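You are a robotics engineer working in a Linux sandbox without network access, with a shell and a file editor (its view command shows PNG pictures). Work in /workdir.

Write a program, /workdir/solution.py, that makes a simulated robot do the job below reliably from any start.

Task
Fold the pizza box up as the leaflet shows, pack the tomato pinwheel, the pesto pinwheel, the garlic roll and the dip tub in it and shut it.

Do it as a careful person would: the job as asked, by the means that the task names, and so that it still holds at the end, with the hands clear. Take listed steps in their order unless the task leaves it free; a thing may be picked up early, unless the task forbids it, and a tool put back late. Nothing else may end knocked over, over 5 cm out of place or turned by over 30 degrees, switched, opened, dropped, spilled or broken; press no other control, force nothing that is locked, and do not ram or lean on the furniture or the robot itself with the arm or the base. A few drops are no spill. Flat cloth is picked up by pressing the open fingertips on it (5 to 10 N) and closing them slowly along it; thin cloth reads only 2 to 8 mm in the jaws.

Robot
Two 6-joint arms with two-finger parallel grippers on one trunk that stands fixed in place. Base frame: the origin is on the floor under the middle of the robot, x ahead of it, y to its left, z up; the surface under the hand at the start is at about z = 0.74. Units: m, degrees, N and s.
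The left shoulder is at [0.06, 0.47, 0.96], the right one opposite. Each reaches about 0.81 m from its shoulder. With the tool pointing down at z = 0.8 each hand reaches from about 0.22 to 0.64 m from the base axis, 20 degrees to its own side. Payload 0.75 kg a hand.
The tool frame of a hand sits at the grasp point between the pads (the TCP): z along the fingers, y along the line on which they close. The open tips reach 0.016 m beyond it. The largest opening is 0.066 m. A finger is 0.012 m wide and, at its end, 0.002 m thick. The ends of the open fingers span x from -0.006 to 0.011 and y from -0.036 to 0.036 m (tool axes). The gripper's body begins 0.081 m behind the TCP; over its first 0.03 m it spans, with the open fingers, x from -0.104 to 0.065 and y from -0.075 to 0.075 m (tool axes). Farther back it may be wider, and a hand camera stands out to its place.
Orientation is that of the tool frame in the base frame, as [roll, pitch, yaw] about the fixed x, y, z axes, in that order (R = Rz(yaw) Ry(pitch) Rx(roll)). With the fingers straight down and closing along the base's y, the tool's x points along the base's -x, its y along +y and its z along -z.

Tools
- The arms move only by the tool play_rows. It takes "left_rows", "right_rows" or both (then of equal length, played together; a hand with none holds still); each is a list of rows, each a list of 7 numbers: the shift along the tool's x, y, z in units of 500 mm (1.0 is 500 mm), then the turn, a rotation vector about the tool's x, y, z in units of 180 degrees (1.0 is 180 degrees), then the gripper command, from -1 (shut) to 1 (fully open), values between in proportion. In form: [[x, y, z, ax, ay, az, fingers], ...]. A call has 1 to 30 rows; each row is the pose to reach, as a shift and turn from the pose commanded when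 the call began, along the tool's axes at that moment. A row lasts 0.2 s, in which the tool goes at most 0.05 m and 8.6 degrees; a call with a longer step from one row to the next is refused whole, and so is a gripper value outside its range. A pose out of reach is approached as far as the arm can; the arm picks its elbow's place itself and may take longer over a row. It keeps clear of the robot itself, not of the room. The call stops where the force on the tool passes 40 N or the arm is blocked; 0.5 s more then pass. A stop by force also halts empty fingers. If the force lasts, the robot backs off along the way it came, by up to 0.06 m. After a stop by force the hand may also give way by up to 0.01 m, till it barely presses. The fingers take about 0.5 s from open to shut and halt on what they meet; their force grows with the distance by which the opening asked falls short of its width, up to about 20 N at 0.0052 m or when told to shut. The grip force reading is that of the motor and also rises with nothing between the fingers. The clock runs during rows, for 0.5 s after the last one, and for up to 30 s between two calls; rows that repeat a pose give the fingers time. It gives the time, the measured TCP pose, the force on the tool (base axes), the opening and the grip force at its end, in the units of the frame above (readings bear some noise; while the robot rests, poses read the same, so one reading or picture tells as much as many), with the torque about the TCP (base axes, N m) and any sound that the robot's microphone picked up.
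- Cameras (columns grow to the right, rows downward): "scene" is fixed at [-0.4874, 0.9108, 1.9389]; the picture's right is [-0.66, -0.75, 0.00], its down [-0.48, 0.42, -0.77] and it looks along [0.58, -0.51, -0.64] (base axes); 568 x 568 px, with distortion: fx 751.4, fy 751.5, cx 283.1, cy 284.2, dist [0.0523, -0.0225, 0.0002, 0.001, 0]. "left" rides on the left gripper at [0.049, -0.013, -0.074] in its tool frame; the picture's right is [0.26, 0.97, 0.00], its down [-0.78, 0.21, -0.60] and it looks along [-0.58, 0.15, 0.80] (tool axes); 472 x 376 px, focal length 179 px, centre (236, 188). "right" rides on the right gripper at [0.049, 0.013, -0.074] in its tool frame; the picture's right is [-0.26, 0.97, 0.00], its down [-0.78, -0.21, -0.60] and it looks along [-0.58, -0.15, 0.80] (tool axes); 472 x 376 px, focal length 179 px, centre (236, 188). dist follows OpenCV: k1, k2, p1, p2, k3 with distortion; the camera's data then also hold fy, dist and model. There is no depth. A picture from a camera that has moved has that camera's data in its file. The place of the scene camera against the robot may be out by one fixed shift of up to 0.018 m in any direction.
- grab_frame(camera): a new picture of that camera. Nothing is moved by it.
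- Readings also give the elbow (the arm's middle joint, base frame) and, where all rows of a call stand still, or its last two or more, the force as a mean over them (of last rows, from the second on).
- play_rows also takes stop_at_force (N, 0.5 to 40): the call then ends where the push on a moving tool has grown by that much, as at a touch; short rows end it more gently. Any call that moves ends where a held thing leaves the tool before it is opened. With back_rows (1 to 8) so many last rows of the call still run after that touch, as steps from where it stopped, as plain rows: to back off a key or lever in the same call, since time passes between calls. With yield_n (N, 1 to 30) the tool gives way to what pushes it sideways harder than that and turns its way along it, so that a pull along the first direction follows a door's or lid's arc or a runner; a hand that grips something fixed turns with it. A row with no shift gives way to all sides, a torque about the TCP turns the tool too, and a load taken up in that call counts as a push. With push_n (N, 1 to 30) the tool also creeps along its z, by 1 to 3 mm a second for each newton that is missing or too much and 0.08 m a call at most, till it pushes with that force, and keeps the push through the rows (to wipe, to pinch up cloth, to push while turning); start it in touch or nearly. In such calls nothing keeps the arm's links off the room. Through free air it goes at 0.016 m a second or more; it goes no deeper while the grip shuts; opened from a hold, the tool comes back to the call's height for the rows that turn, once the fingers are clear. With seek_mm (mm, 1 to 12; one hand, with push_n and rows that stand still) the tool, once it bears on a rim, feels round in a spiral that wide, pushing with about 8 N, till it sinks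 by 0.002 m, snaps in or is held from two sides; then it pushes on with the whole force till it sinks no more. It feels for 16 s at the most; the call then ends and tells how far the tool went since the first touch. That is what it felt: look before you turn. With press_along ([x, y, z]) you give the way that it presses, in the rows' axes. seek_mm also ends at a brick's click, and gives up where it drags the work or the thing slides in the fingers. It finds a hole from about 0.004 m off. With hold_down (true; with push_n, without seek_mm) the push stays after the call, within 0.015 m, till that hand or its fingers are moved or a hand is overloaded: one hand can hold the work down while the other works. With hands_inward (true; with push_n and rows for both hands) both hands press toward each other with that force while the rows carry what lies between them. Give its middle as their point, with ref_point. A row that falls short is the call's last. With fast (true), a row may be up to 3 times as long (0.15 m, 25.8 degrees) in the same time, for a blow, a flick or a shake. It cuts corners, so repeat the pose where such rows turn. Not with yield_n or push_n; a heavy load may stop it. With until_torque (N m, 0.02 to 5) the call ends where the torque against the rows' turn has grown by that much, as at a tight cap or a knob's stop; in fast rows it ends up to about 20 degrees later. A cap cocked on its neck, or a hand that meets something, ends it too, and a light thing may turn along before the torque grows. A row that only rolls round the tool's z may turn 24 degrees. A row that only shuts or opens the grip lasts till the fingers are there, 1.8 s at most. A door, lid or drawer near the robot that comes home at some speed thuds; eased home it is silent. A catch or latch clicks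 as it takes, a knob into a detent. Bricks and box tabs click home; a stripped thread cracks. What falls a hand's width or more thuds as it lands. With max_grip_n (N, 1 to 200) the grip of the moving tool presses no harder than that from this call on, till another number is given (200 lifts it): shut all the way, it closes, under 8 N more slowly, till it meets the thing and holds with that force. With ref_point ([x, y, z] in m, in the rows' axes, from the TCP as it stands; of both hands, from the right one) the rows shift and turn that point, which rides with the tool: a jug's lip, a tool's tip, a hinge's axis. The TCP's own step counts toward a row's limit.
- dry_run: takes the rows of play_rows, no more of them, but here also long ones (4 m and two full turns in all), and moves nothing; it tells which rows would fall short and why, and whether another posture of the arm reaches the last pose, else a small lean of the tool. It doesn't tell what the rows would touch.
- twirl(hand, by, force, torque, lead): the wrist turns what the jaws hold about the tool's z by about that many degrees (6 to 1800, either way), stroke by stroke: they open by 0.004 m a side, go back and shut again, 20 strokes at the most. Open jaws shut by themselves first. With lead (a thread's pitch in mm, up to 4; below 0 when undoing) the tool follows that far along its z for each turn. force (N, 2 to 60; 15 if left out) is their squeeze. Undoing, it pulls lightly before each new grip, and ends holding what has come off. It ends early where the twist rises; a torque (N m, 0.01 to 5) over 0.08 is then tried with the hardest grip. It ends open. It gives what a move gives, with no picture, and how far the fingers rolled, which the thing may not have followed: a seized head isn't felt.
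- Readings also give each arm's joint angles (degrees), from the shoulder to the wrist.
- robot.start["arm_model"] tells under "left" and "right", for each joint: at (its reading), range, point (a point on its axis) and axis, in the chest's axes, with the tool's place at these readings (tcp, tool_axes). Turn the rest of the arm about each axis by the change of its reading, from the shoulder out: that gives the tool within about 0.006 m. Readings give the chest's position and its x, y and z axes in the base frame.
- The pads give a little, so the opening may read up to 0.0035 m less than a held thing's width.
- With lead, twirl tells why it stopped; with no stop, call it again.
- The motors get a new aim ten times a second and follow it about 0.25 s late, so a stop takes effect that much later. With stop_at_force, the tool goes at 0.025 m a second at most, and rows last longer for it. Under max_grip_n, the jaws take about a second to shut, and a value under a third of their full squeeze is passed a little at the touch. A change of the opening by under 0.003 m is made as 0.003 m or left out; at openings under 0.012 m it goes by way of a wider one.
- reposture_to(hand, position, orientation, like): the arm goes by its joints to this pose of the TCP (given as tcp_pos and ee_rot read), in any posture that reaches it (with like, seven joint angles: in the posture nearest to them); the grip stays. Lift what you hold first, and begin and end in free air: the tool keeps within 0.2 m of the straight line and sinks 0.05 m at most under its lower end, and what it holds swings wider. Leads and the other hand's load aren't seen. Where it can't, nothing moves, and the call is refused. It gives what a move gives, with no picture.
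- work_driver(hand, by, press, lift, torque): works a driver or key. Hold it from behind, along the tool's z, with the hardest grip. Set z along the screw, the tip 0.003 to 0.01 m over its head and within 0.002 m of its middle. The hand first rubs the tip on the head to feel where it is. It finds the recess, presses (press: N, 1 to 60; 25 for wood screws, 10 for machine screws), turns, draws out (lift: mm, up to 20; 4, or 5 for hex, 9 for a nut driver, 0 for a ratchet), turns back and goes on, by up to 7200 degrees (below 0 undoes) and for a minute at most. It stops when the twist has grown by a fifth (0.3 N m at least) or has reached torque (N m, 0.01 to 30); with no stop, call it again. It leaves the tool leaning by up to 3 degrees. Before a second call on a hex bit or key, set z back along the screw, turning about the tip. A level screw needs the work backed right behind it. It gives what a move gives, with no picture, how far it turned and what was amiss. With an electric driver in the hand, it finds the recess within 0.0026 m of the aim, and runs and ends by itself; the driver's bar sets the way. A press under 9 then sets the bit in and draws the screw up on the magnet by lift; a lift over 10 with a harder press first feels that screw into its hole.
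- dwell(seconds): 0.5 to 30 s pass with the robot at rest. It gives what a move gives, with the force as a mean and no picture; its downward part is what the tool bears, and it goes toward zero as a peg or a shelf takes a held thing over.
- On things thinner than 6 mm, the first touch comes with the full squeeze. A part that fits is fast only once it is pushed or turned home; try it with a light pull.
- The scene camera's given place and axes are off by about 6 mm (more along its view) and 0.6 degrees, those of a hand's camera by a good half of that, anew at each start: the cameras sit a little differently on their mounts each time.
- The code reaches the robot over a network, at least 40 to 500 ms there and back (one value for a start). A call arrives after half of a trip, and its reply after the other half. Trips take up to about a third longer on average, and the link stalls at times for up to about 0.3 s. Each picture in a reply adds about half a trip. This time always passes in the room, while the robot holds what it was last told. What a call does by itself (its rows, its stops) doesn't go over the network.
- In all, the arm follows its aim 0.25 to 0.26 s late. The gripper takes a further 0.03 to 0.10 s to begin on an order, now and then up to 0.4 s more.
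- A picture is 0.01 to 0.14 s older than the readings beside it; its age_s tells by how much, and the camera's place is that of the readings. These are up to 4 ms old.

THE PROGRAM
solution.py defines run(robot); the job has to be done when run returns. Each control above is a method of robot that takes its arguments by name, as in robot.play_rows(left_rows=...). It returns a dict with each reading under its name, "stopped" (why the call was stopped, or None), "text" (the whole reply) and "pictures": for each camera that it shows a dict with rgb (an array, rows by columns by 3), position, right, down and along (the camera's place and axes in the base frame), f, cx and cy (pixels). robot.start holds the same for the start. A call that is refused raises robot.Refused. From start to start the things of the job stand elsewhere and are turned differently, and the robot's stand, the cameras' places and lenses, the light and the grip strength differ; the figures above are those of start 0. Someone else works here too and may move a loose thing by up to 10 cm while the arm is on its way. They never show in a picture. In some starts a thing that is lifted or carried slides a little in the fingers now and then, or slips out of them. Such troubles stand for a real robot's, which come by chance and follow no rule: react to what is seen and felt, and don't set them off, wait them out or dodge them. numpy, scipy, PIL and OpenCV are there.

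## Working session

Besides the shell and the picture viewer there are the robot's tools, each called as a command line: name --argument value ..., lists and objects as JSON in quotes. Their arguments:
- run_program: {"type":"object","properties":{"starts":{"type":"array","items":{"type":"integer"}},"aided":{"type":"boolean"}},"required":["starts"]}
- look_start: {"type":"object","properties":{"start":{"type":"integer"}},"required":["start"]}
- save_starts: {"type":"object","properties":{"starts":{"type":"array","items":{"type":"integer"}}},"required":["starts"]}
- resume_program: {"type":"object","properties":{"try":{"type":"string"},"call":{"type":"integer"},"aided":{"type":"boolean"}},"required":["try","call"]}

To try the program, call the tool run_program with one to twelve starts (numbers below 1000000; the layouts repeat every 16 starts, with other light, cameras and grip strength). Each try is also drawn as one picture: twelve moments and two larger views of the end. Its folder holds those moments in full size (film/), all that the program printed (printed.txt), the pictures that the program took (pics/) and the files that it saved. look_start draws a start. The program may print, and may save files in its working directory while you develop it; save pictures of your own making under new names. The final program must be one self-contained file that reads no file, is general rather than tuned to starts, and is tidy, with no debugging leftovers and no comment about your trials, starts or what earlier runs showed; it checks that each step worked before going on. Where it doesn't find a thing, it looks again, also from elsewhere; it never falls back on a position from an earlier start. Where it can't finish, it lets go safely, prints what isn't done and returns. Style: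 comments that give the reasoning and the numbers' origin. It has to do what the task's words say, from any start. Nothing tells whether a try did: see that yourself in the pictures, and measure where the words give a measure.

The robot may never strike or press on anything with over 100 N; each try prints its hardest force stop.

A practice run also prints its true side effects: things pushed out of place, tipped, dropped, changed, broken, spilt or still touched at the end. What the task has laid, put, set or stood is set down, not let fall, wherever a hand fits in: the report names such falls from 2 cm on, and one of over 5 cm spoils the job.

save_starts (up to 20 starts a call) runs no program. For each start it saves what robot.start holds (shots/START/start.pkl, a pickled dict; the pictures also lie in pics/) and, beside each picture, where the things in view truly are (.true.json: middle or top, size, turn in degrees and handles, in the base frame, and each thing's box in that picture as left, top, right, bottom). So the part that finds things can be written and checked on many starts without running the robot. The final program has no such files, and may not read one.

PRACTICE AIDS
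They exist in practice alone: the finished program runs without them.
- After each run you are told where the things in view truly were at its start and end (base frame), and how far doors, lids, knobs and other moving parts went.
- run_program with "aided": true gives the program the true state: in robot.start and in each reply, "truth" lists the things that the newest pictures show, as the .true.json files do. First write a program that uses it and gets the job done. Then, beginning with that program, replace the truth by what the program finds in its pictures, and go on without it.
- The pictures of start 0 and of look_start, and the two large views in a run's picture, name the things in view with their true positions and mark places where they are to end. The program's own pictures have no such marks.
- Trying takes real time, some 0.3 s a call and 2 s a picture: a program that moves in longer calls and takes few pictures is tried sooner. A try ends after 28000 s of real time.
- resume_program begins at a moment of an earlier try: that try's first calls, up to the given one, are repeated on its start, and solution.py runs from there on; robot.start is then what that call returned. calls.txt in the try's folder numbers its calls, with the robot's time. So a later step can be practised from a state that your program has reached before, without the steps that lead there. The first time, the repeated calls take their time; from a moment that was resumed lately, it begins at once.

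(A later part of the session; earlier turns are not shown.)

run_program --starts '[1000,1001,1002,1003,1004,1005,1006,1007,1008,1009,1010,1011]' --aided false

```text
start 1000: the program ran to its end; ended at 880 s after 421 calls; force stops 0; side effects: none; picture: runs/068_start1000/film.png
truly, at the start (base frame, m): pizza box middle [0.45, -0.045, 0.741], turned 150.0 degrees; tomato pinwheel middle [0.393, 0.277, 0.764], turned -64.0 degrees; pizza box inside top [0.449, -0.047, 0.743], turned 150.0 degrees; pesto pinwheel middle [0.457, 0.337, 0.764], turned 66.0 degrees; garlic roll middle [0.513, 0.269, 0.767], turned -94.0 degrees; dip tub middle [0.575, 0.329, 0.767], turned -94.0 degrees; serving board middle [0.483, 0.303, 0.746], turned -94.0 degrees; pizza box right back ear middle [0.302, -0.087, 0.741], turned to 0.0 degrees (shut 90.0, open 0.0); pizza box right side middle [0.358, 0.009, 0.741], turned to 0.0 degrees (shut 90.0, open 0.0); pizza box back wall middle [0.393, -0.142, 0.741], turned to -0.0 degrees (shut 90.0, open 0.0); pizza box right lid wing middle [0.255, -0.187, 0.741], turned to 0.0 degrees (shut 90.0, open 0.0); pizza box lid middle [0.34, -0.233, 0.741], turned to 0.0 degrees (shut 90.0, open 0.0); pizza box right front ear middle [0.415, 0.106, 0.741], turned to -0.0 degrees (shut 90.0, open 0.0); pizza box front wall middle [0.507, 0.051, 0.741], turned to -0.0 degrees (shut 90.0, open 0.0); pizza box left back ear middle [0.486, -0.195, 0.741], turned to 0.0 degrees (shut 90.0, open 0.0); pizza box left side middle [0.542, -0.099, 0.741], turned to -0.0 degrees (shut 90.0, open 0.0)
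truly, at the end (base frame, m): pizza box middle [0.39, -0.023, 0.741], turned -175.0 degrees; pizza box inside top [0.39, -0.025, 0.743], turned -175.0 degrees; serving board middle [0.483, 0.303, 0.746], turned -94.0 degrees; pizza box right back ear middle [0.344, -0.11, 0.767], turned to 91.1 degrees (shut 90.0, open 0.0); pizza box back wall middle [0.397, -0.111, 0.767], turned to 87.7 degrees (shut 90.0, open 0.0); pizza box wall top middle [0.383, 0.06, 0.792], turned to 89.5 degrees (shut 90.0, open 0.0); pizza box front wall middle [0.383, 0.063, 0.767], turned to 89.4 degrees (shut 90.0, open 0.0); pizza box lid middle [0.391, -0.03, 0.79], turned to 93.1 degrees (shut 90.0, open 0.0); pizza box lid flap middle [0.384, 0.052, 0.769], turned to 86.6 degrees (shut 90.0, open 0.0); pizza box right lid wing middle [0.316, -0.034, 0.771], turned to 97.0 degrees (shut 90.0, open 0.0); pizza box right side middle [0.309, -0.03, 0.767], turned to 89.4 degrees (shut 90.0, open 0.0)
truly, parts that move: pizza box right back ear turns from 90 (shut) to 0 (open) degrees: 0 at the start, -16.6 to 172 on the way, 91.1 at the end; pizza box right side turns from 90 (shut) to 0 (open) degrees: 0 at the start, -5 to 142.9 on the way, 89.4 at the end; pizza box back wall turns from 90 (shut) to 0 (open) degrees: -0 at the start, -0.7 to 90.6 on the way, 87.7 at the end; pizza box right lid wing turns from 90 (shut) to 0 (open) degrees: 0 at the start, 0 to 172 on the way, 97 at the end; pizza box lid turns from 90 (shut) to 0 (open) degrees: 0 at the start, -1.7 to 93.1 on the way, 93.1 at the end; pizza box right front ear turns from 90 (shut) to 0 (open) degrees: -0 at the start, -16.7 to 156.2 on the way, 89.6 at the end; pizza box front wall turns from 90 (shut) to 0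 (open) degrees: -0 at the start, -0 to 91.2 on the way, 89.4 at the end; pizza box left back ear turns from 90 (shut) to 0 (open) degrees: 0 at the start, -10 to 172 on the way, 92.4 at the end
The box is folded, packed and shut.

start 1001: the program ran to its end; ended at 871 s after 412 calls; force stops 0; side effects: none; picture: runs/068_start1001/film.png
truly, at the start (base frame, m): pizza box middle [0.394, -0.04, 0.741], turned 166.0 degrees; tomato pinwheel middle [0.487, 0.24, 0.764], turned -57.0 degrees; pizza box inside top [0.393, -0.042, 0.743], turned 166.0 degrees; pesto pinwheel middle [0.543, 0.307, 0.764], turned 73.0 degrees; garlic roll middle [0.607, 0.247, 0.767], turned -87.0 degrees; dip tub middle [0.661, 0.314, 0.767], turned -87.0 degrees; pizza box right side middle [0.29, -0.014, 0.741], turned to -0.0 degrees (shut 90.0, open 0.0); pizza box back wall middle [0.366, -0.148, 0.741], turned to -0.0 degrees (shut 90.0, open 0.0); pizza box front wall middle [0.421, 0.068, 0.741], turned to -0.0 degrees (shut 90.0, open 0.0); pizza box right back ear middle [0.263, -0.122, 0.741], turned to 0.0 degrees (shut 90.0, open 0.0); pizza box right front ear middle [0.318, 0.095, 0.741], turned to -0.0 degrees (shut 90.0, open 0.0); pizza box wall top middle [0.428, 0.096, 0.741], turned to -0.0 degrees (shut 90.0, open 0.0); pizza box left side middle [0.497, -0.066, 0.741], turned to -0.0 degrees (shut 90.0, open 0.0); pizza box inner wall middle [0.435, 0.123, 0.741], turned to -0.0 degrees (shut 90.0, open 0.0); pizza box left back ear middle [0.469, -0.174, 0.741], turned to 0.0 degrees (shut 90.0, open 0.0); pizza box left front ear middle [0.524, 0.043, 0.741], turned to -0.0 degrees (shut 90.0, open 0.0)
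truly, at the end (base frame, m): pizza box middle [0.389, -0.017, 0.741], turned -176.0 degrees; pizza box inside top [0.389, -0.018, 0.743], turned -176.0 degrees; serving board middle [0.573, 0.277, 0.746], turned -87.0 degrees; pizza box right back ear middle [0.342, -0.103, 0.767], turned to 91.6 degrees (shut 90.0, open 0.0); pizza box back wall middle [0.396, -0.104, 0.767], turned to 87.6 degrees (shut 90.0, open 0.0); pizza box wall top middle [0.383, 0.067, 0.792], turned to 89.6 degrees (shut 90.0, open 0.0); pizza box front wall middle [0.383, 0.07, 0.767], turned to 89.4 degrees (shut 90.0, open 0.0); pizza box lid flap middle [0.384, 0.058, 0.774], turned to 88.1 degrees (shut 90.0, open 0.0); pizza box inner wall middle [0.383, 0.063, 0.767], turned to 89.5 degrees (shut 90.0, open 0.0); pizza box lid middle [0.39, -0.024, 0.793], turned to 91.4 degrees (shut 90.0, open 0.0); pizza box right lid wing middle [0.315, -0.026, 0.774], turned to 97.5 degrees (shut 90.0, open 0.0); pizza box right side middle [0.308, -0.023, 0.767], turned to 89.4 degrees (shut 90.0, open 0.0)
truly, parts that move: pizza box right side turns from 90 (shut) to 0 (open) degrees: -0 at the start, -4.6 to 143.8 on the way, 89.4 at the end; pizza box back wall turns from 90 (shut) to 0 (open) degrees: -0 at the start, -1.4 to 90.6 on the way, 87.6 at the end; pizza box front wall turns from 90 (shut) to 0 (open) degrees: -0 at the start, -0 to 91 on the way, 89.4 at the end; pizza box right back ear turns from 90 (shut) to 0 (open) degrees: 0 at the start, -19.8 to 172 on the way, 91.6 at the end; pizza box right front ear turns from 90 (shut) to 0 (open) degrees: -0 at the start, -19.9 to 155.6 on the way, 89.6 at the end; pizza box wall top turns from 90 (shut) to 0 (open) degrees: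 -0 at the start, -0 to 97.8 on the way, 89.6 at the end; pizza box left side turns from 90 (shut) to 0 (open) degrees: -0 at the start, -0 to 138.5 on the way, 89.4 at the end; pizza box inner wall turns from 90 (shut) to 0 (open) degrees: -0 at the start, -0 to 109 on the way, 89.5 at the end
The box is folded, packed and shut.

start 1002: the program ran to its end; ended at 1046 s after 423 calls; force stops 0; side effects: none; picture: runs/068_start1002/film.png
truly, at the start (base frame, m): pizza box middle [0.412, -0.052, 0.741], turned -162.0 degrees; tomato pinwheel middle [0.396, 0.335, 0.764], turned -83.0 degrees; pizza box inside top [0.412, -0.053, 0.743], turned -162.0 degrees; pesto pinwheel middle [0.476, 0.371, 0.764], turned 47.0 degrees; garlic roll middle [0.507, 0.289, 0.767], turned -113.0 degrees; dip tub middle [0.585, 0.325, 0.767], turned -113.0 degrees; pizza box right front ear middle [0.276, 0.023, 0.741], turned to -0.0 degrees (shut 90.0, open 0.0); pizza box front wall middle [0.378, 0.055, 0.741], turned to -0.0 degrees (shut 90.0, open 0.0); pizza box right side middle [0.31, -0.084, 0.741], turned to 0.0 degrees (shut 90.0, open 0.0); pizza box wall top middle [0.369, 0.082, 0.741], turned to -0.0 degrees (shut 90.0, open 0.0); pizza box inner wall middle [0.361, 0.108, 0.741], turned to 0.0 degrees (shut 90.0, open 0.0); pizza box left front ear middle [0.479, 0.088, 0.741], turned to -0.0 degrees (shut 90.0, open 0.0); pizza box right back ear middle [0.344, -0.19, 0.741], turned to 0.0 degrees (shut 90.0, open 0.0); pizza box left side middle [0.513, -0.019, 0.741], turned to 0.0 degrees (shut 90.0, open 0.0); pizza box back wall middle [0.446, -0.158, 0.741], turned to -0.0 degrees (shut 90.0, open 0.0); serving board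 middle [0.49, 0.33, 0.746], turned -113.0 degrees
truly, at the end (base frame, m): pizza box middle [0.399, -0.024, 0.741], turned -175.0 degrees; pizza box inside top [0.399, -0.026, 0.743], turned -175.0 degrees; serving board middle [0.49, 0.33, 0.746], turned -113.0 degrees; pizza box right back ear middle [0.352, -0.111, 0.767], turned to 92.5 degrees (shut 90.0, open 0.0); pizza box back wall middle [0.406, -0.111, 0.767], turned to 87.7 degrees (shut 90.0, open 0.0); pizza box wall top middle [0.391, 0.059, 0.792], turned to 88.7 degrees (shut 90.0, open 0.0); pizza box front wall middle [0.391, 0.062, 0.767], turned to 89.4 degrees (shut 90.0, open 0.0); pizza box lid flap middle [0.392, 0.051, 0.773], turned to 88.0 degrees (shut 90.0, open 0.0); pizza box lid middle [0.399, -0.031, 0.792], turned to 91.6 degrees (shut 90.0, open 0.0); pizza box right lid wing middle [0.325, -0.034, 0.773], turned to 98.8 degrees (shut 90.0, open 0.0); pizza box right side middle [0.317, -0.032, 0.767], turned to 89.5 degrees (shut 90.0, open 0.0)
truly, parts that move: pizza box right front ear turns from 90 (shut) to 0 (open) degrees: -0 at the start, -17.9 to 156.8 on the way, 89.6 at the end; pizza box front wall turns from 90 (shut) to 0 (open) degrees: -0 at the start, -0 to 91.1 on the way, 89.4 at the end; pizza box right side turns from 90 (shut) to 0 (open) degrees: 0 at the start, -5.8 to 142.9 on the way, 89.5 at the end; pizza box wall top turns from 90 (shut) to 0 (open) degrees: -0 at the start, -0 to 97 on the way, 88.7 at the end; pizza box inner wall turns from 90 (shut) to 0 (open) degrees: 0 at the start, 0 to 109.1 on the way, 90.5 at the end; pizza box left front ear turns from 90 (shut) to 0 (open) degrees: -0 at the start, -7.7 to 142.5 on the way, 89.6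 at the end; pizza box right back ear turns from 90 (shut) to 0 (open) degrees: 0 at the start, -17.9 to 172 on the way, 92.5 at the end; pizza box left side turns from 90 (shut) to 0 (open) degrees: 0 at the start, 0 to 138.5 on the way, 89.8 at the end
locking the front wall: stopped (left hand): the held thing left the tool; the commanded pose is now the measured one
The box is folded, packed and shut.

start 1003: the program ran to its end; ended at 902 s after 437 calls; force stops 0; side effects: none; picture: runs/068_start1003/film.png
truly, at the start (base frame, m): pizza box middle [0.499, -0.012, 0.741], turned 167.0 degrees; tomato pinwheel middle [0.391, 0.284, 0.764], turned -73.0 degrees; pizza box inside top [0.498, -0.014, 0.743], turned 167.0 degrees; pesto pinwheel middle [0.464, 0.333, 0.764], turned 57.0 degrees; garlic roll middle [0.508, 0.257, 0.767], turned -103.0 degrees; dip tub middle [0.579, 0.307, 0.767], turned -103.0 degrees; serving board middle [0.484, 0.296, 0.746], turned -103.0 degrees; pizza box right back ear middle [0.371, -0.098, 0.741], turned to 0.0 degrees (shut 90.0, open 0.0); pizza box right side middle [0.395, 0.011, 0.741], turned to 0.0 degrees (shut 90.0, open 0.0); pizza box back wall middle [0.474, -0.121, 0.741], turned to -0.0 degrees (shut 90.0, open 0.0); pizza box right lid wing middle [0.356, -0.207, 0.741], turned to 0.0 degrees (shut 90.0, open 0.0); pizza box right front ear middle [0.419, 0.121, 0.741], turned to -0.0 degrees (shut 90.0, open 0.0); pizza box lid middle [0.451, -0.225, 0.741], turned to 0.0 degrees (shut 90.0, open 0.0); pizza box inner wall middle [0.535, 0.152, 0.741], turned to 0.0 degrees (shut 90.0, open 0.0); pizza box front wall middle [0.523, 0.097, 0.741], turned to -0.0 degrees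 (shut 90.0, open 0.0); pizza box wall top middle [0.529, 0.125, 0.741], turned to -0.0 degrees (shut 90.0, open 0.0)
truly, at the end (base frame, m): pizza box middle [0.391, -0.016, 0.741], turned -175.0 degrees; pizza box inside top [0.391, -0.018, 0.743], turned -175.0 degrees; serving board middle [0.484, 0.296, 0.746], turned -103.0 degrees; pizza box right back ear middle [0.345, -0.103, 0.767], turned to 91.7 degrees (shut 90.0, open 0.0); pizza box back wall middle [0.399, -0.103, 0.767], turned to 87.6 degrees (shut 90.0, open 0.0); pizza box wall top middle [0.383, 0.067, 0.792], turned to 90.5 degrees (shut 90.0, open 0.0); pizza box front wall middle [0.383, 0.071, 0.767], turned to 89.4 degrees (shut 90.0, open 0.0); pizza box lid flap middle [0.384, 0.059, 0.773], turned to 88.0 degrees (shut 90.0, open 0.0); pizza box lid middle [0.392, -0.023, 0.793], turned to 91.5 degrees (shut 90.0, open 0.0); pizza box right lid wing middle [0.317, -0.026, 0.773], turned to 97.1 degrees (shut 90.0, open 0.0); pizza box right side middle [0.31, -0.023, 0.767], turned to 89.5 degrees (shut 90.0, open 0.0)
truly, parts that move: pizza box right back ear turns from 90 (shut) to 0 (open) degrees: 0 at the start, -20.4 to 172 on the way, 91.7 at the end; pizza box right side turns from 90 (shut) to 0 (open) degrees: 0 at the start, -4.4 to 144.2 on the way, 89.5 at the end; pizza box back wall turns from 90 (shut) to 0 (open) degrees: -0 at the start, -1.7 to 90.6 on the way, 87.6 at the end; pizza box right lid wing turns from 90 (shut) to 0 (open) degrees: 0 at the start, 0 to 172 on the way, 97.1 at the end; pizza box right front ear turns from 90 (shut) to 0 (open) degrees: -0 at the start, -20.5 to 155.9 on the way, 89.6 at the end; pizza box lid turns from 90 (shut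) to 0 (open) degrees: 0 at the start, -1.5 to 91.5 on the way, 91.5 at the end; pizza box inner wall turns from 90 (shut) to 0 (open) degrees: 0 at the start, 0 to 110.5 on the way, 88.7 at the end; pizza box front wall turns from 90 (shut) to 0 (open) degrees: -0 at the start, -0 to 90.9 on the way, 89.4 at the end
The box is folded, packed and shut.

start 1004: the program ran to its end; ended at 817 s after 425 calls; force stops 0; side effects: none; picture: runs/068_start1004/film.png
truly, at the start (base frame, m): pizza box middle [0.436, -0.01, 0.741], turned 170.0 degrees; tomato pinwheel middle [0.328, 0.251, 0.764], turned -59.0 degrees; pizza box inside top [0.436, -0.012, 0.743], turned 170.0 degrees; pesto pinwheel middle [0.387, 0.316, 0.764], turned 71.0 degrees; garlic roll middle [0.448, 0.253, 0.767], turned -89.0 degrees; dip tub middle [0.505, 0.317, 0.767], turned -89.0 degrees; serving board middle [0.415, 0.284, 0.746], turned -89.0 degrees; pizza box right back ear middle [0.312, -0.101, 0.741], turned to 0.0 degrees (shut 90.0, open 0.0); pizza box right side middle [0.331, 0.009, 0.741], turned to 0.0 degrees (shut 90.0, open 0.0); pizza box inner wall middle [0.465, 0.155, 0.741], turned to 0.0 degrees (shut 90.0, open 0.0); pizza box right front ear middle [0.351, 0.119, 0.741], turned to -0.0 degrees (shut 90.0, open 0.0); pizza box wall top middle [0.461, 0.128, 0.741], turned to -0.0 degrees (shut 90.0, open 0.0); pizza box back wall middle [0.416, -0.12, 0.741], turned to -0.0 degrees (shut 90.0, open 0.0); pizza box front wall middle [0.456, 0.1, 0.741], turned to -0.0 degrees (shut 90.0, open 0.0); pizza box right lid wing middle [0.302, -0.211, 0.741], turned to 0.0 degrees (shut 90.0, open 0.0); pizza box lid middle [0.398,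 -0.225, 0.741], turned to 0.0 degrees (shut 90.0, open 0.0)
truly, at the end (base frame, m): pizza box middle [0.394, -0.027, 0.741], turned -175.0 degrees; pizza box inside top [0.395, -0.029, 0.743], turned -175.0 degrees; serving board middle [0.415, 0.284, 0.746], turned -89.0 degrees; pizza box right back ear middle [0.348, -0.114, 0.767], turned to 91.0 degrees (shut 90.0, open 0.0); pizza box back wall middle [0.402, -0.114, 0.767], turned to 87.6 degrees (shut 90.0, open 0.0); pizza box wall top middle [0.387, 0.056, 0.792], turned to 88.4 degrees (shut 90.0, open 0.0); pizza box front wall middle [0.387, 0.059, 0.767], turned to 89.4 degrees (shut 90.0, open 0.0); pizza box inner wall middle [0.388, 0.052, 0.767], turned to 90.8 degrees (shut 90.0, open 0.0); pizza box lid flap middle [0.388, 0.048, 0.77], turned to 87.0 degrees (shut 90.0, open 0.0); pizza box lid middle [0.395, -0.034, 0.791], turned to 92.7 degrees (shut 90.0, open 0.0); pizza box right lid wing middle [0.32, -0.037, 0.772], turned to 96.6 degrees (shut 90.0, open 0.0); pizza box right side middle [0.313, -0.034, 0.767], turned to 89.4 degrees (shut 90.0, open 0.0)
truly, parts that move: pizza box right back ear turns from 90 (shut) to 0 (open) degrees: 0 at the start, -17.9 to 172 on the way, 91 at the end; pizza box right side turns from 90 (shut) to 0 (open) degrees: 0 at the start, -2.1 to 143.2 on the way, 89.4 at the end; pizza box inner wall turns from 90 (shut) to 0 (open) degrees: 0 at the start, -0.1 to 111.2 on the way, 90.8 at the end; pizza box right front ear turns from 90 (shut) to 0 (open) degrees: -0 at the start, -18 to 155.4 on the way, 89.6 at the end; pizza box wall top turns from 90 (shut) to 0 (open) degrees: -0 at the start, -0.1 to 96.7 on the way, 88.4 at the end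; pizza box back wall turns from 90 (shut) to 0 (open) degrees: -0 at the start, -0.6 to 90.6 on the way, 87.6 at the end; pizza box front wall turns from 90 (shut) to 0 (open) degrees: -0 at the start, -0 to 91.2 on the way, 89.4 at the end; pizza box right lid wing turns from 90 (shut) to 0 (open) degrees: 0 at the start, 0 to 172 on the way, 96.6 at the end
The box is folded, packed and shut.

start 1005: the program ran to its end; ended at 895 s after 399 calls; force stops 0; side effects: none; picture: runs/068_start1005/film.png
truly, at the start (base frame, m): pizza box middle [0.416, -0.017, 0.741], turned -172.0 degrees; tomato pinwheel middle [0.354, 0.251, 0.764], turned -53.0 degrees; pizza box inside top [0.416, -0.019, 0.743], turned -172.0 degrees; pesto pinwheel middle [0.406, 0.321, 0.764], turned 77.0 degrees; garlic roll middle [0.473, 0.264, 0.767], turned -83.0 degrees; dip tub middle [0.523, 0.335, 0.767], turned -83.0 degrees; serving board middle [0.437, 0.293, 0.746], turned -83.0 degrees; pizza box right side middle [0.31, -0.032, 0.741], turned to 0.0 degrees (shut 90.0, open 0.0); pizza box right front ear middle [0.294, 0.079, 0.741], turned to -0.0 degrees (shut 90.0, open 0.0); pizza box front wall middle [0.399, 0.094, 0.741], turned to -0.0 degrees (shut 90.0, open 0.0); pizza box wall top middle [0.395, 0.122, 0.741], turned to -0.0 degrees (shut 90.0, open 0.0); pizza box right back ear middle [0.327, -0.142, 0.741], turned to 0.0 degrees (shut 90.0, open 0.0); pizza box inner wall middle [0.391, 0.149, 0.741], turned to 0.0 degrees (shut 90.0, open 0.0); pizza box back wall middle [0.432, -0.127, 0.741], turned to -0.0 degrees (shut 90.0, open 0.0); pizza box left side middle [0.521, -0.001, 0.741], turned to 0.0 degrees (shut 90.0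, open 0.0); pizza box left front ear middle [0.505, 0.11, 0.741], turned to -0.0 degrees (shut 90.0, open 0.0)
truly, at the end (base frame, m): pizza box middle [0.394, -0.027, 0.741], turned -175.0 degrees; pizza box inside top [0.394, -0.029, 0.743], turned -175.0 degrees; serving board middle [0.437, 0.293, 0.746], turned -83.0 degrees; pizza box right back ear middle [0.348, -0.113, 0.767], turned to 92.9 degrees (shut 90.0, open 0.0); pizza box back wall middle [0.402, -0.114, 0.767], turned to 87.9 degrees (shut 90.0, open 0.0); pizza box wall top middle [0.387, 0.056, 0.791], turned to 91.0 degrees (shut 90.0, open 0.0); pizza box front wall middle [0.387, 0.059, 0.767], turned to 89.4 degrees (shut 90.0, open 0.0); pizza box inner wall middle [0.388, 0.052, 0.767], turned to 88.1 degrees (shut 90.0, open 0.0); pizza box lid middle [0.395, -0.034, 0.791], turned to 92.6 degrees (shut 90.0, open 0.0); pizza box lid flap middle [0.388, 0.048, 0.769], turned to 87.1 degrees (shut 90.0, open 0.0); pizza box right lid wing middle [0.32, -0.037, 0.771], turned to 97.5 degrees (shut 90.0, open 0.0); pizza box right side middle [0.313, -0.034, 0.767], turned to 89.4 degrees (shut 90.0, open 0.0)
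truly, parts that move: pizza box right side turns from 90 (shut) to 0 (open) degrees: 0 at the start, -5.2 to 144.1 on the way, 89.4 at the end; pizza box right front ear turns from 90 (shut) to 0 (open) degrees: -0 at the start, -21.3 to 149.8 on the way, 89.6 at the end; pizza box front wall turns from 90 (shut) to 0 (open) degrees: -0 at the start, -0 to 90.6 on the way, 89.4 at the end; pizza box wall top turns from 90 (shut) to 0 (open) degrees: -0 at the start, -0 to 98 on the way, 91 at the end; pizza box right back ear turns from 90 (shut) to 0 (open) degrees: 0 at the start, -21.3 to 172 on the way, 92.9 at the end; pizza box inner wall turns from 90 (shut) to 0 (open) degrees: 0 at the start, 0 to 109 on the way, 88.1 at the end; pizza box back wall turns from 90 (shut) to 0 (open) degrees: -0 at the start, -1.2 to 90.7 on the way, 87.9 at the end; pizza box left side turns from 90 (shut) to 0 (open) degrees: 0 at the start, 0 to 140.1 on the way, 89.4 at the end
The box is folded, packed and shut.

start 1006: the program ran to its end; ended at 828 s after 411 calls; force stops 0; side effects: none; picture: runs/068_start1006/film.png
truly, at the start (base frame, m): pizza box middle [0.425, -0.042, 0.741], turned -159.0 degrees; tomato pinwheel middle [0.379, 0.229, 0.764], turned -60.0 degrees; pizza box inside top [0.426, -0.044, 0.743], turned -159.0 degrees; pesto pinwheel middle [0.439, 0.294, 0.764], turned 70.0 degrees; garlic roll middle [0.499, 0.23, 0.767], turned -90.0 degrees; dip tub middle [0.557, 0.295, 0.767], turned -90.0 degrees; pizza box right side middle [0.325, -0.08, 0.741], turned to -0.0 degrees (shut 90.0, open 0.0); serving board middle [0.467, 0.262, 0.746], turned -90.0 degrees; pizza box right front ear middle [0.286, 0.025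, 0.741], turned to -0.0 degrees (shut 90.0, open 0.0); pizza box right back ear middle [0.364, -0.184, 0.741], turned to 0.0 degrees (shut 90.0, open 0.0); pizza box front wall middle [0.385, 0.062, 0.741], turned to -0.0 degrees (shut 90.0, open 0.0); pizza box back wall middle [0.464, -0.147, 0.741], turned to -0.0 degrees (shut 90.0, open 0.0); pizza box wall top middle [0.375, 0.089, 0.741], turned to -0.0 degrees (shut 90.0, open 0.0); pizza box inner wall middle [0.366, 0.115, 0.741], turned to 0.0 degrees (shut 90.0, open 0.0); pizza box left side middle [0.525, -0.005, 0.741], turned to 0.0 degrees (shut 90.0, open 0.0); pizza box left front ear middle [0.485, 0.101, 0.741], turned to -0.0 degrees (shut 90.0, open 0.0)
truly, at the end (base frame, m): pizza box middle [0.396, -0.025, 0.741], turned -175.0 degrees; pizza box inside top [0.396, -0.027, 0.743], turned -175.0 degrees; serving board middle [0.467, 0.262, 0.746], turned -90.0 degrees; pizza box right back ear middle [0.349, -0.112, 0.767], turned to 89.7 degrees (shut 90.0, open 0.0); pizza box back wall middle [0.403, -0.112, 0.767], turned to 87.8 degrees (shut 90.0, open 0.0); pizza box wall top middle [0.389, 0.058, 0.792], turned to 88.8 degrees (shut 90.0, open 0.0); pizza box front wall middle [0.389, 0.062, 0.767], turned to 89.4 degrees (shut 90.0, open 0.0); pizza box lid flap middle [0.389, 0.05, 0.768], turned to 86.7 degrees (shut 90.0, open 0.0); pizza box lid middle [0.396, -0.032, 0.79], turned to 93.1 degrees (shut 90.0, open 0.0); pizza box right lid wing middle [0.322, -0.035, 0.771], turned to 97.0 degrees (shut 90.0, open 0.0); pizza box right side middle [0.314, -0.032, 0.767], turned to 89.4 degrees (shut 90.0, open 0.0)
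truly, parts that move: pizza box right side turns from 90 (shut) to 0 (open) degrees: -0 at the start, -3.9 to 144.1 on the way, 89.4 at the end; pizza box right front ear turns from 90 (shut) to 0 (open) degrees: -0 at the start, -20.7 to 155.9 on the way, 89.6 at the end; pizza box right back ear turns from 90 (shut) to 0 (open) degrees: 0 at the start, -20.7 to 172 on the way, 89.7 at the end; pizza box front wall turns from 90 (shut) to 0 (open) degrees: -0 at the start, -0 to 90.8 on the way, 89.4 at the end; pizza box back wall turns from 90 (shut) to 0 (open) degrees: -0 at the start, -1 to 90.6 on the way, 87.8 at the end; pizza box wall top turns from 90 (shut) to 0 (open) degrees: -0 at the start, -0 to 98.2 on the way, 88.8 at the end; pizza box inner wall turns from 90 (shut) to 0 (open) degrees: 0 at the start, 0 to 111.5 on the way, 90.3 at the end; pizza box left side turns from 90 (shut) to 0 (open) degrees: 0 at the start, 0 to 139 on the way, 89.5 at the end
The box is folded, packed and shut.

start 1007: the program ran to its end; ended at 1005 s after 496 calls; force stops 0; side effects: none; picture: runs/068_start1007/film.png
truly, at the start (base frame, m): pizza box middle [0.462, -0.059, 0.741], turned 172.0 degrees; tomato pinwheel middle [0.397, 0.281, 0.764], turned -74.0 degrees; pizza box inside top [0.461, -0.06, 0.743], turned 172.0 degrees; pesto pinwheel middle [0.471, 0.328, 0.764], turned 56.0 degrees; garlic roll middle [0.513, 0.251, 0.767], turned -104.0 degrees; dip tub middle [0.585, 0.299, 0.767], turned -104.0 degrees; pizza box right side middle [0.356, -0.044, 0.741], turned to 0.0 degrees (shut 90.0, open 0.0); pizza box right front ear middle [0.371, 0.067, 0.741], turned to -0.0 degrees (shut 90.0, open 0.0); pizza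 box right back ear middle [0.341, -0.155, 0.741], turned to 0.0 degrees (shut 90.0, open 0.0); pizza box front wall middle [0.476, 0.052, 0.741], turned to -0.0 degrees (shut 90.0, open 0.0); pizza box wall top middle [0.48, 0.08, 0.741], turned to -0.0 degrees (shut 90.0, open 0.0); pizza box back wall middle [0.447, -0.169, 0.741], turned to -0.0 degrees (shut 90.0, open 0.0); pizza box inner wall middle [0.484, 0.108, 0.741], turned to 0.0 degrees (shut 90.0, open 0.0); serving board middle [0.49, 0.29, 0.746], turned -104.0 degrees; pizza box left side middle [0.567, -0.073, 0.741], turned to 0.0 degrees (shut 90.0, open 0.0); pizza box left front ear middle [0.582, 0.039, 0.741], turned to -0.0 degrees (shut 90.0, open 0.0)
truly, at the end (base frame, m): pizza box middle [0.4, -0.029, 0.741], turned -176.0 degrees; pizza box inside top [0.4, -0.03, 0.743], turned -176.0 degrees; serving board middle [0.49, 0.29, 0.746], turned -104.0 degrees; pizza box right back ear middle [0.352, -0.115, 0.767], turned to 91.5 degrees (shut 90.0, open 0.0); pizza box back wall middle [0.406, -0.116, 0.767], turned to 87.7 degrees (shut 90.0, open 0.0); pizza box wall top middle [0.394, 0.055, 0.792], turned to 86.3 degrees (shut 90.0, open 0.0); pizza box front wall middle [0.393, 0.058, 0.767], turned to 89.4 degrees (shut 90.0, open 0.0); pizza box inner wall middle [0.394, 0.051, 0.767], turned to 92.9 degrees (shut 90.0, open 0.0); pizza box lid flap middle [0.394, 0.047, 0.77], turned to 87.1 degrees (shut 90.0, open 0.0); pizza box lid middle [0.4, -0.035, 0.791], turned to 92.7 degrees (shut 90.0, open 0.0); pizza box right lid wing middle [0.325, -0.038, 0.772], turned to 96.9 degrees (shut 90.0, open 0.0); pizza box right side middle [0.318, -0.034, 0.767], turned to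 89.4 degrees (shut 90.0, open 0.0)
truly, parts that move: pizza box right side turns from 90 (shut) to 0 (open) degrees: 0 at the start, -7.9 to 144.5 on the way, 89.4 at the end; pizza box right front ear turns from 90 (shut) to 0 (open) degrees: -0 at the start, -21.1 to 156.6 on the way, 89.6 at the end; pizza box right back ear turns from 90 (shut) to 0 (open) degrees: 0 at the start, -21.1 to 172 on the way, 91.5 at the end; pizza box front wall turns from 90 (shut) to 0 (open) degrees: -0 at the start, -0 to 91 on the way, 89.4 at the end; pizza box wall top turns from 90 (shut) to 0 (open) degrees: -0 at the start, -0 to 98 on the way, 86.3 at the end; pizza box back wall turns from 90 (shut) to 0 (open) degrees: -0 at the start, -1.5 to 90.6 on the way, 87.7 at the end; pizza box inner wall turns from 90 (shut) to 0 (open) degrees: 0 at the start, 0 to 111 on the way, 92.9 at the end; pizza box left side turns from 90 (shut) to 0 (open) degrees: 0 at the start, 0 to 139.1 on the way, 89.4 at the end
the far wing: the far wing stands at 2 degrees only
the far wing: the far wing stands at 3 degrees only
the far wing: the far wing stands at 4 degrees only
The box is folded, packed and shut.

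start 1008: the program ran to its end; ended at 829 s after 411 calls; force stops 0; side effects: none; picture: runs/068_start1008/film.png
truly, at the start (base frame, m): pizza box middle [0.477, -0.007, 0.741], turned -158.0 degrees; tomato pinwheel middle [0.357, 0.265, 0.764], turned -60.0 degrees; pizza box inside top [0.478, -0.008, 0.743], turned -158.0 degrees; pesto pinwheel middle [0.417, 0.329, 0.764], turned 70.0 degrees; garlic roll middle [0.477, 0.265, 0.767], turned -90.0 degrees; dip tub middle [0.535, 0.33, 0.767], turned -90.0 degrees; pizza box right front ear middle [0.336, 0.057, 0.741], turned to -0.0 degrees (shut 90.0, open 0.0); pizza box right side middle [0.379, -0.047, 0.741], turned to 0.0 degrees (shut 90.0, open 0.0); pizza box front wall middle [0.435, 0.097, 0.741], turned to -0.0 degrees (shut 90.0, open 0.0); serving board middle [0.445, 0.297, 0.746], turned -90.0 degrees; pizza box wall top middle [0.424, 0.123, 0.741], turned to -0.0 degrees (shut 90.0, open 0.0); pizza box inner wall middle [0.414, 0.149, 0.741], turned to 0.0 degrees (shut 90.0, open 0.0); pizza box right back ear middle [0.421, -0.15, 0.741], turned to 0.0 degrees (shut 90.0, open 0.0); pizza box back wall middle [0.52, -0.11, 0.741], turned to -0.0 degrees (shut 90.0, open 0.0); pizza box left front ear middle [0.534, 0.138, 0.741], turned to -0.0 degrees (shut 90.0, open 0.0); pizza box left side middle [0.576, 0.033, 0.741], turned to 0.0 degrees (shut 90.0, open 0.0)
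truly, at the end (base frame, m): pizza box middle [0.389, -0.027, 0.741], turned -177.0 degrees; pizza box inside top [0.389, -0.029, 0.743], turned -177.0 degrees; serving board middle [0.445, 0.297, 0.746], turned -90.0 degrees; pizza box right back ear middle [0.34, -0.113, 0.767], turned to 89.4 degrees (shut 90.0, open 0.0); pizza box back wall middle [0.394, -0.114, 0.767], turned to 87.9 degrees (shut 90.0, open 0.0); pizza box wall top middle [0.384, 0.056, 0.792], turned to 89.5 degrees (shut 90.0, open 0.0); pizza box front wall middle [0.383, 0.06, 0.767], turned to 89.4 degrees (shut 90.0, open 0.0); pizza box lid middle [0.389, -0.034, 0.79], turned to 93.4 degrees (shut 90.0, open 0.0); pizza box inner wall middle [0.384, 0.053, 0.767], turned to 89.7 degrees (shut 90.0, open 0.0); pizza box right lid wing middle [0.314, -0.035, 0.77], turned to 96.5 degrees (shut 90.0, open 0.0); pizza box right side middle [0.307, -0.032, 0.767], turned to 89.4 degrees (shut 90.0, open 0.0)
truly, parts that move: pizza box right front ear turns from 90 (shut) to 0 (open) degrees: -0 at the start, -16.4 to 155.8 on the way, 89.6 at the end; pizza box right side turns from 90 (shut) to 0 (open) degrees: 0 at the start, -2.9 to 142.3 on the way, 89.4 at the end; pizza box front wall turns from 90 (shut) to 0 (open) degrees: -0 at the start, -0 to 90.8 on the way, 89.4 at the end; pizza box wall top turns from 90 (shut) to 0 (open) degrees: -0 at the start, -0 to 98 on the way, 89.5 at the end; pizza box inner wall turns from 90 (shut) to 0 (open) degrees: 0 at the start, 0 to 112.8 on the way, 89.7 at the end; pizza box right back ear turns from 90 (shut) to 0 (open) degrees: 0 at the start, -16.4 to 172 on the way, 89.4 at the end; pizza box back wall turns from 90 (shut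) to 0 (open) degrees: -0 at the start, -1.2 to 90.6 on the way, 87.9 at the end; pizza box left front ear turns from 90 (shut) to 0 (open) degrees: -0 at the start, -12.2 to 141.9 on the way, 89.6 at the end
The box is folded, packed and shut.

start 1009: the program ran to its end; ended at 826 s after 426 calls; force stops 0; side effects: none; picture: runs/068_start1009/film.png
truly, at the start (base frame, m): pizza box middle [0.445, -0.038, 0.741], turned 170.0 degrees; tomato pinwheel middle [0.37, 0.253, 0.764], turned -40.0 degrees; pizza box inside top [0.445, -0.04, 0.743], turned 170.0 degrees; pesto pinwheel middle [0.404, 0.334, 0.764], turned 90.0 degrees; garlic roll middle [0.483, 0.295, 0.767], turned -70.0 degrees; dip tub middle [0.515, 0.375, 0.767], turned -70.0 degrees; pizza box right side middle [0.341, -0.019, 0.741], turned to 0.0 degrees (shut 90.0, open 0.0); pizza box right back ear middle [0.321, -0.128, 0.741], turned to 0.0 degrees (shut 90.0, open 0.0); serving board middle [0.442, 0.314, 0.746], turned -70.0 degrees; pizza box right front ear middle [0.361, 0.092, 0.741], turned to -0.0 degrees (shut 90.0, open 0.0); pizza box back wall middle [0.425, -0.148, 0.741], turned to -0.0 degrees (shut 90.0, open 0.0); pizza box front wall middle [0.466, 0.072, 0.741], turned to -0.0 degrees (shut 90.0, open 0.0); pizza box wall top middle [0.471, 0.1, 0.741], turned to -0.0 degrees (shut 90.0, open 0.0); pizza box right lid wing middle [0.31, -0.239, 0.741], turned to 0.0 degrees (shut 90.0, open 0.0); pizza box inner wall middle [0.476, 0.127, 0.741], turned to 0.0 degrees (shut 90.0, open 0.0); pizza box left side middle [0.55, -0.058, 0.741], turned to 0.0 degrees (shut 90.0, open 0.0)
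truly, at the end (base frame, m): pizza box middle [0.395, -0.029, 0.741], turned -177.0 degrees; pizza box inside top [0.395, -0.031, 0.743], turned -177.0 degrees; serving board middle [0.442, 0.314, 0.746], turned -70.0 degrees; pizza box right back ear middle [0.346, -0.115, 0.767], turned to 91.5 degrees (shut 90.0, open 0.0); pizza box back wall middle [0.4, -0.117, 0.767], turned to 87.6 degrees (shut 90.0, open 0.0); pizza box wall top middle [0.39, 0.054, 0.792], turned to 89.0 degrees (shut 90.0, open 0.0); pizza box front wall middle [0.39, 0.058, 0.767], turned to 89.4 degrees (shut 90.0, open 0.0); pizza box inner wall middle [0.39, 0.05, 0.767], turned to 90.2 degrees (shut 90.0, open 0.0); pizza box lid flap middle [0.391, 0.046, 0.772], turned to 87.8 degrees (shut 90.0, open 0.0); pizza box lid middle [0.396, -0.036, 0.792], turned to 91.9 degrees (shut 90.0, open 0.0); pizza box right lid wing middle [0.321, -0.037, 0.773], turned to 96.6 degrees (shut 90.0, open 0.0); pizza box right side middle [0.314, -0.034, 0.767], turned to 89.4 degrees (shut 90.0, open 0.0)
truly, parts that move: pizza box right side turns from 90 (shut) to 0 (open) degrees: 0 at the start, -4.5 to 143.5 on the way, 89.4 at the end; pizza box right back ear turns from 90 (shut) to 0 (open) degrees: 0 at the start, -19.5 to 172 on the way, 91.5 at the end; pizza box right front ear turns from 90 (shut) to 0 (open) degrees: -0 at the start, -19.5 to 156 on the way, 89.6 at the end; pizza box back wall turns from 90 (shut) to 0 (open) degrees: -0 at the start, -1.4 to 90.6 on the way, 87.6 at the end; pizza box front wall turns from 90 (shut) to 0 (open) degrees: -0 at the start, -0 to 90.8 on the way, 89.4 at the end; pizza box wall top turns from 90 (shut) to 0 (open) degrees: -0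 at the start, -0 to 98.2 on the way, 89 at the end; pizza box right lid wing turns from 90 (shut) to 0 (open) degrees: 0 at the start, 0 to 172 on the way, 96.6 at the end; pizza box inner wall turns from 90 (shut) to 0 (open) degrees: 0 at the start, 0 to 110.5 on the way, 90.2 at the end
packing the pesto pinwheel: the fingers have missed the pesto pinwheel
The box is folded, packed and shut.

start 1010: the program ran to its end; ended at 820 s after 401 calls; force stops 0; side effects: none; picture: runs/068_start1010/film.png
truly, at the start (base frame, m): pizza box middle [0.409, -0.041, 0.741], turned -171.0 degrees; tomato pinwheel middle [0.348, 0.283, 0.764], turned -73.0 degrees; pizza box inside top [0.409, -0.042, 0.743], turned -171.0 degrees; pesto pinwheel middle [0.42, 0.333, 0.764], turned 57.0 degrees; garlic roll middle [0.465, 0.257, 0.767], turned -103.0 degrees; dip tub middle [0.536, 0.307, 0.767], turned -103.0 degrees; pizza box right front ear middle [0.286, 0.053, 0.741], turned to -0.0 degrees (shut 90.0, open 0.0); pizza box right side middle [0.303, -0.058, 0.741], turned to 0.0 degrees (shut 90.0, open 0.0); pizza box front wall middle [0.391, 0.07, 0.741], turned to -0.0 degrees (shut 90.0, open 0.0); pizza box wall top middle [0.386, 0.098, 0.741], turned to -0.0 degrees (shut 90.0, open 0.0); pizza box inner wall middle [0.382, 0.125, 0.741], turned to 0.0 degrees (shut 90.0, open 0.0); pizza box right back ear middle [0.321, -0.167, 0.741], turned to 0.0 degrees (shut 90.0, open 0.0); serving board middle [0.441, 0.295, 0.746], turned -103.0 degrees; pizza box back wall middle [0.426, -0.151, 0.741], turned to -0.0 degrees (shut 90.0, open 0.0); pizza box left front ear middle [0.496, 0.087, 0.741], turned to -0.0 degrees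 (shut 90.0, open 0.0); pizza box left side middle [0.514, -0.024, 0.741], turned to 0.0 degrees (shut 90.0, open 0.0)
truly, at the end (base frame, m): pizza box middle [0.388, -0.024, 0.741], turned -176.0 degrees; pizza box inside top [0.388, -0.026, 0.743], turned -176.0 degrees; serving board middle [0.441, 0.295, 0.746], turned -103.0 degrees; pizza box right back ear middle [0.341, -0.111, 0.767], turned to 89.5 degrees (shut 90.0, open 0.0); pizza box back wall middle [0.395, -0.111, 0.767], turned to 88.1 degrees (shut 90.0, open 0.0); pizza box wall top middle [0.382, 0.059, 0.792], turned to 89.4 degrees (shut 90.0, open 0.0); pizza box front wall middle [0.382, 0.063, 0.767], turned to 89.4 degrees (shut 90.0, open 0.0); pizza box lid flap middle [0.383, 0.051, 0.769], turned to 87.1 degrees (shut 90.0, open 0.0); pizza box lid middle [0.389, -0.031, 0.79], turned to 92.8 degrees (shut 90.0, open 0.0); pizza box right lid wing middle [0.314, -0.033, 0.771], turned to 96.9 degrees (shut 90.0, open 0.0); pizza box right side middle [0.307, -0.03, 0.767], turned to 89.4 degrees (shut 90.0, open 0.0)
truly, parts that move: pizza box right front ear turns from 90 (shut) to 0 (open) degrees: -0 at the start, -20.2 to 155.5 on the way, 89.6 at the end; pizza box right side turns from 90 (shut) to 0 (open) degrees: 0 at the start, -3.4 to 144.1 on the way, 89.4 at the end; pizza box front wall turns from 90 (shut) to 0 (open) degrees: -0 at the start, -0 to 91.2 on the way, 89.4 at the end; pizza box wall top turns from 90 (shut) to 0 (open) degrees: -0 at the start, -0 to 96.9 on the way, 89.4 at the end; pizza box inner wall turns from 90 (shut) to 0 (open) degrees: 0 at the start, 0 to 108.1 on the way, 89.8 at the end; pizza box right back ear turns from 90 (shut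) to 0 (open) degrees: 0 at the start, -20.2 to 172 on the way, 89.5 at the end; pizza box back wall turns from 90 (shut) to 0 (open) degrees: -0 at the start, -1.5 to 90.6 on the way, 88.1 at the end; pizza box left front ear turns from 90 (shut) to 0 (open) degrees: -0 at the start, -12.4 to 145.5 on the way, 89.6 at the end
The box is folded, packed and shut.

start 1011: the program ran to its end; ended at 872 s after 426 calls; force stops 0; side effects: none; picture: runs/068_start1011/film.png
truly, at the start (base frame, m): pizza box middle [0.412, -0.002, 0.741], turned 151.0 degrees; tomato pinwheel middle [0.387, 0.252, 0.764], turned -62.0 degrees; pizza box inside top [0.411, -0.003, 0.743], turned 151.0 degrees; pesto pinwheel middle [0.449, 0.314, 0.764], turned 68.0 degrees; garlic roll middle [0.507, 0.248, 0.767], turned -92.0 degrees; dip tub middle [0.567, 0.31, 0.767], turned -92.0 degrees; pizza box right side middle [0.319, 0.051, 0.741], turned to -0.0 degrees (shut 90.0, open 0.0); pizza box right back ear middle [0.265, -0.047, 0.741], turned to 0.0 degrees (shut 90.0, open 0.0); pizza box back wall middle [0.357, -0.099, 0.741], turned to -0.0 degrees (shut 90.0, open 0.0); pizza box right front ear middle [0.374, 0.149, 0.741], turned to -0.0 degrees (shut 90.0, open 0.0); pizza box right lid wing middle [0.219, -0.148, 0.741], turned to 0.0 degrees (shut 90.0, open 0.0); pizza box front wall middle [0.467, 0.096, 0.741], turned to -0.0 degrees (shut 90.0, open 0.0); pizza box lid middle [0.305, -0.192, 0.741], turned to -0.0 degrees (shut 90.0, open 0.0); pizza box wall top middle [0.48, 0.121, 0.741], turned to -0.0 degrees (shut 90.0, open 0.0); pizza box left side middle [0.505, -0.054, 0.741], turned to -0.0 degrees (shut 90.0, open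 0.0); pizza box left back ear middle [0.45, -0.151, 0.741], turned to 0.0 degrees (shut 90.0, open 0.0)
truly, at the end (base frame, m): pizza box middle [0.398, -0.03, 0.741], turned -175.0 degrees; pizza box inside top [0.398, -0.031, 0.743], turned -175.0 degrees; serving board middle [0.476, 0.281, 0.746], turned -92.0 degrees; pizza box right back ear middle [0.351, -0.117, 0.767], turned to 90.7 degrees (shut 90.0, open 0.0); pizza box back wall middle [0.405, -0.117, 0.767], turned to 87.6 degrees (shut 90.0, open 0.0); pizza box wall top middle [0.39, 0.054, 0.792], turned to 89.7 degrees (shut 90.0, open 0.0); pizza box front wall middle [0.39, 0.057, 0.767], turned to 89.4 degrees (shut 90.0, open 0.0); pizza box inner wall middle [0.391, 0.05, 0.767], turned to 89.5 degrees (shut 90.0, open 0.0); pizza box lid middle [0.398, -0.037, 0.791], turned to 92.8 degrees (shut 90.0, open 0.0); pizza box lid flap middle [0.391, 0.045, 0.77], turned to 86.9 degrees (shut 90.0, open 0.0); pizza box right lid wing middle [0.324, -0.04, 0.772], turned to 96.9 degrees (shut 90.0, open 0.0); pizza box right side middle [0.316, -0.037, 0.767], turned to 89.4 degrees (shut 90.0, open 0.0)
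truly, parts that move: pizza box right side turns from 90 (shut) to 0 (open) degrees: -0 at the start, -2 to 140.3 on the way, 89.4 at the end; pizza box right back ear turns from 90 (shut) to 0 (open) degrees: 0 at the start, -11.4 to 172 on the way, 90.7 at the end; pizza box back wall turns from 90 (shut) to 0 (open) degrees: -0 at the start, -0.8 to 90.6 on the way, 87.6 at the end; pizza box right front ear turns from 90 (shut) to 0 (open) degrees: -0 at the start, -11.5 to 155.4 on the way, 89.6 at the end; pizza box right lid wing turns from 90 (shut) to 0 (open) degrees: 0 at the start, 0 to 172 on the way, 96.9 at the end; pizza box front wall turns from 90 (shut) to 0 (open) degrees: -0 at the start, -0 to 91.3 on the way, 89.4 at the end; pizza box lid turns from 90 (shut) to 0 (open) degrees: -0 at the start, -2 to 92.8 on the way, 92.8 at the end; pizza box wall top turns from 90 (shut) to 0 (open) degrees: -0 at the start, -0 to 96.4 on the way, 89.7 at the end
The box is folded, packed and shut.
```

```bash
cd /workdir && cmp solution.py final_068.py && ls runs | tail -15 && ls src && wc -l src/* && cat runs/068_start1007/printed.txt && cat runs/068_start1009/printed.txt
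```

```text
066_start65
066_start70
067_start61
068_start1000
068_start1001
068_start1002
068_start1003
068_start1004
068_start1005
068_start1006
068_start1007
068_start1008
068_start1009
068_start1010
068_start1011
a_math.py
b_box.py
c_est.py
c_food.py
d_move.py
dev.py
e_job.py
f_job.py
  157 src/a_math.py
  114 src/b_box.py
  299 src/c_est.py
   56 src/c_food.py
  274 src/d_move.py
   87 src/dev.py
  252 src/e_job.py
  616 src/f_job.py
 1855 total
the far wing: the far wing stands at 2 degrees only
the far wing: the far wing stands at 3 degrees only
the far wing: the far wing stands at 4 degrees only
The box is folded, packed and shut.
packing the pesto pinwheel: the fingers have missed the pesto pinwheel
The box is folded, packed and shut.
```

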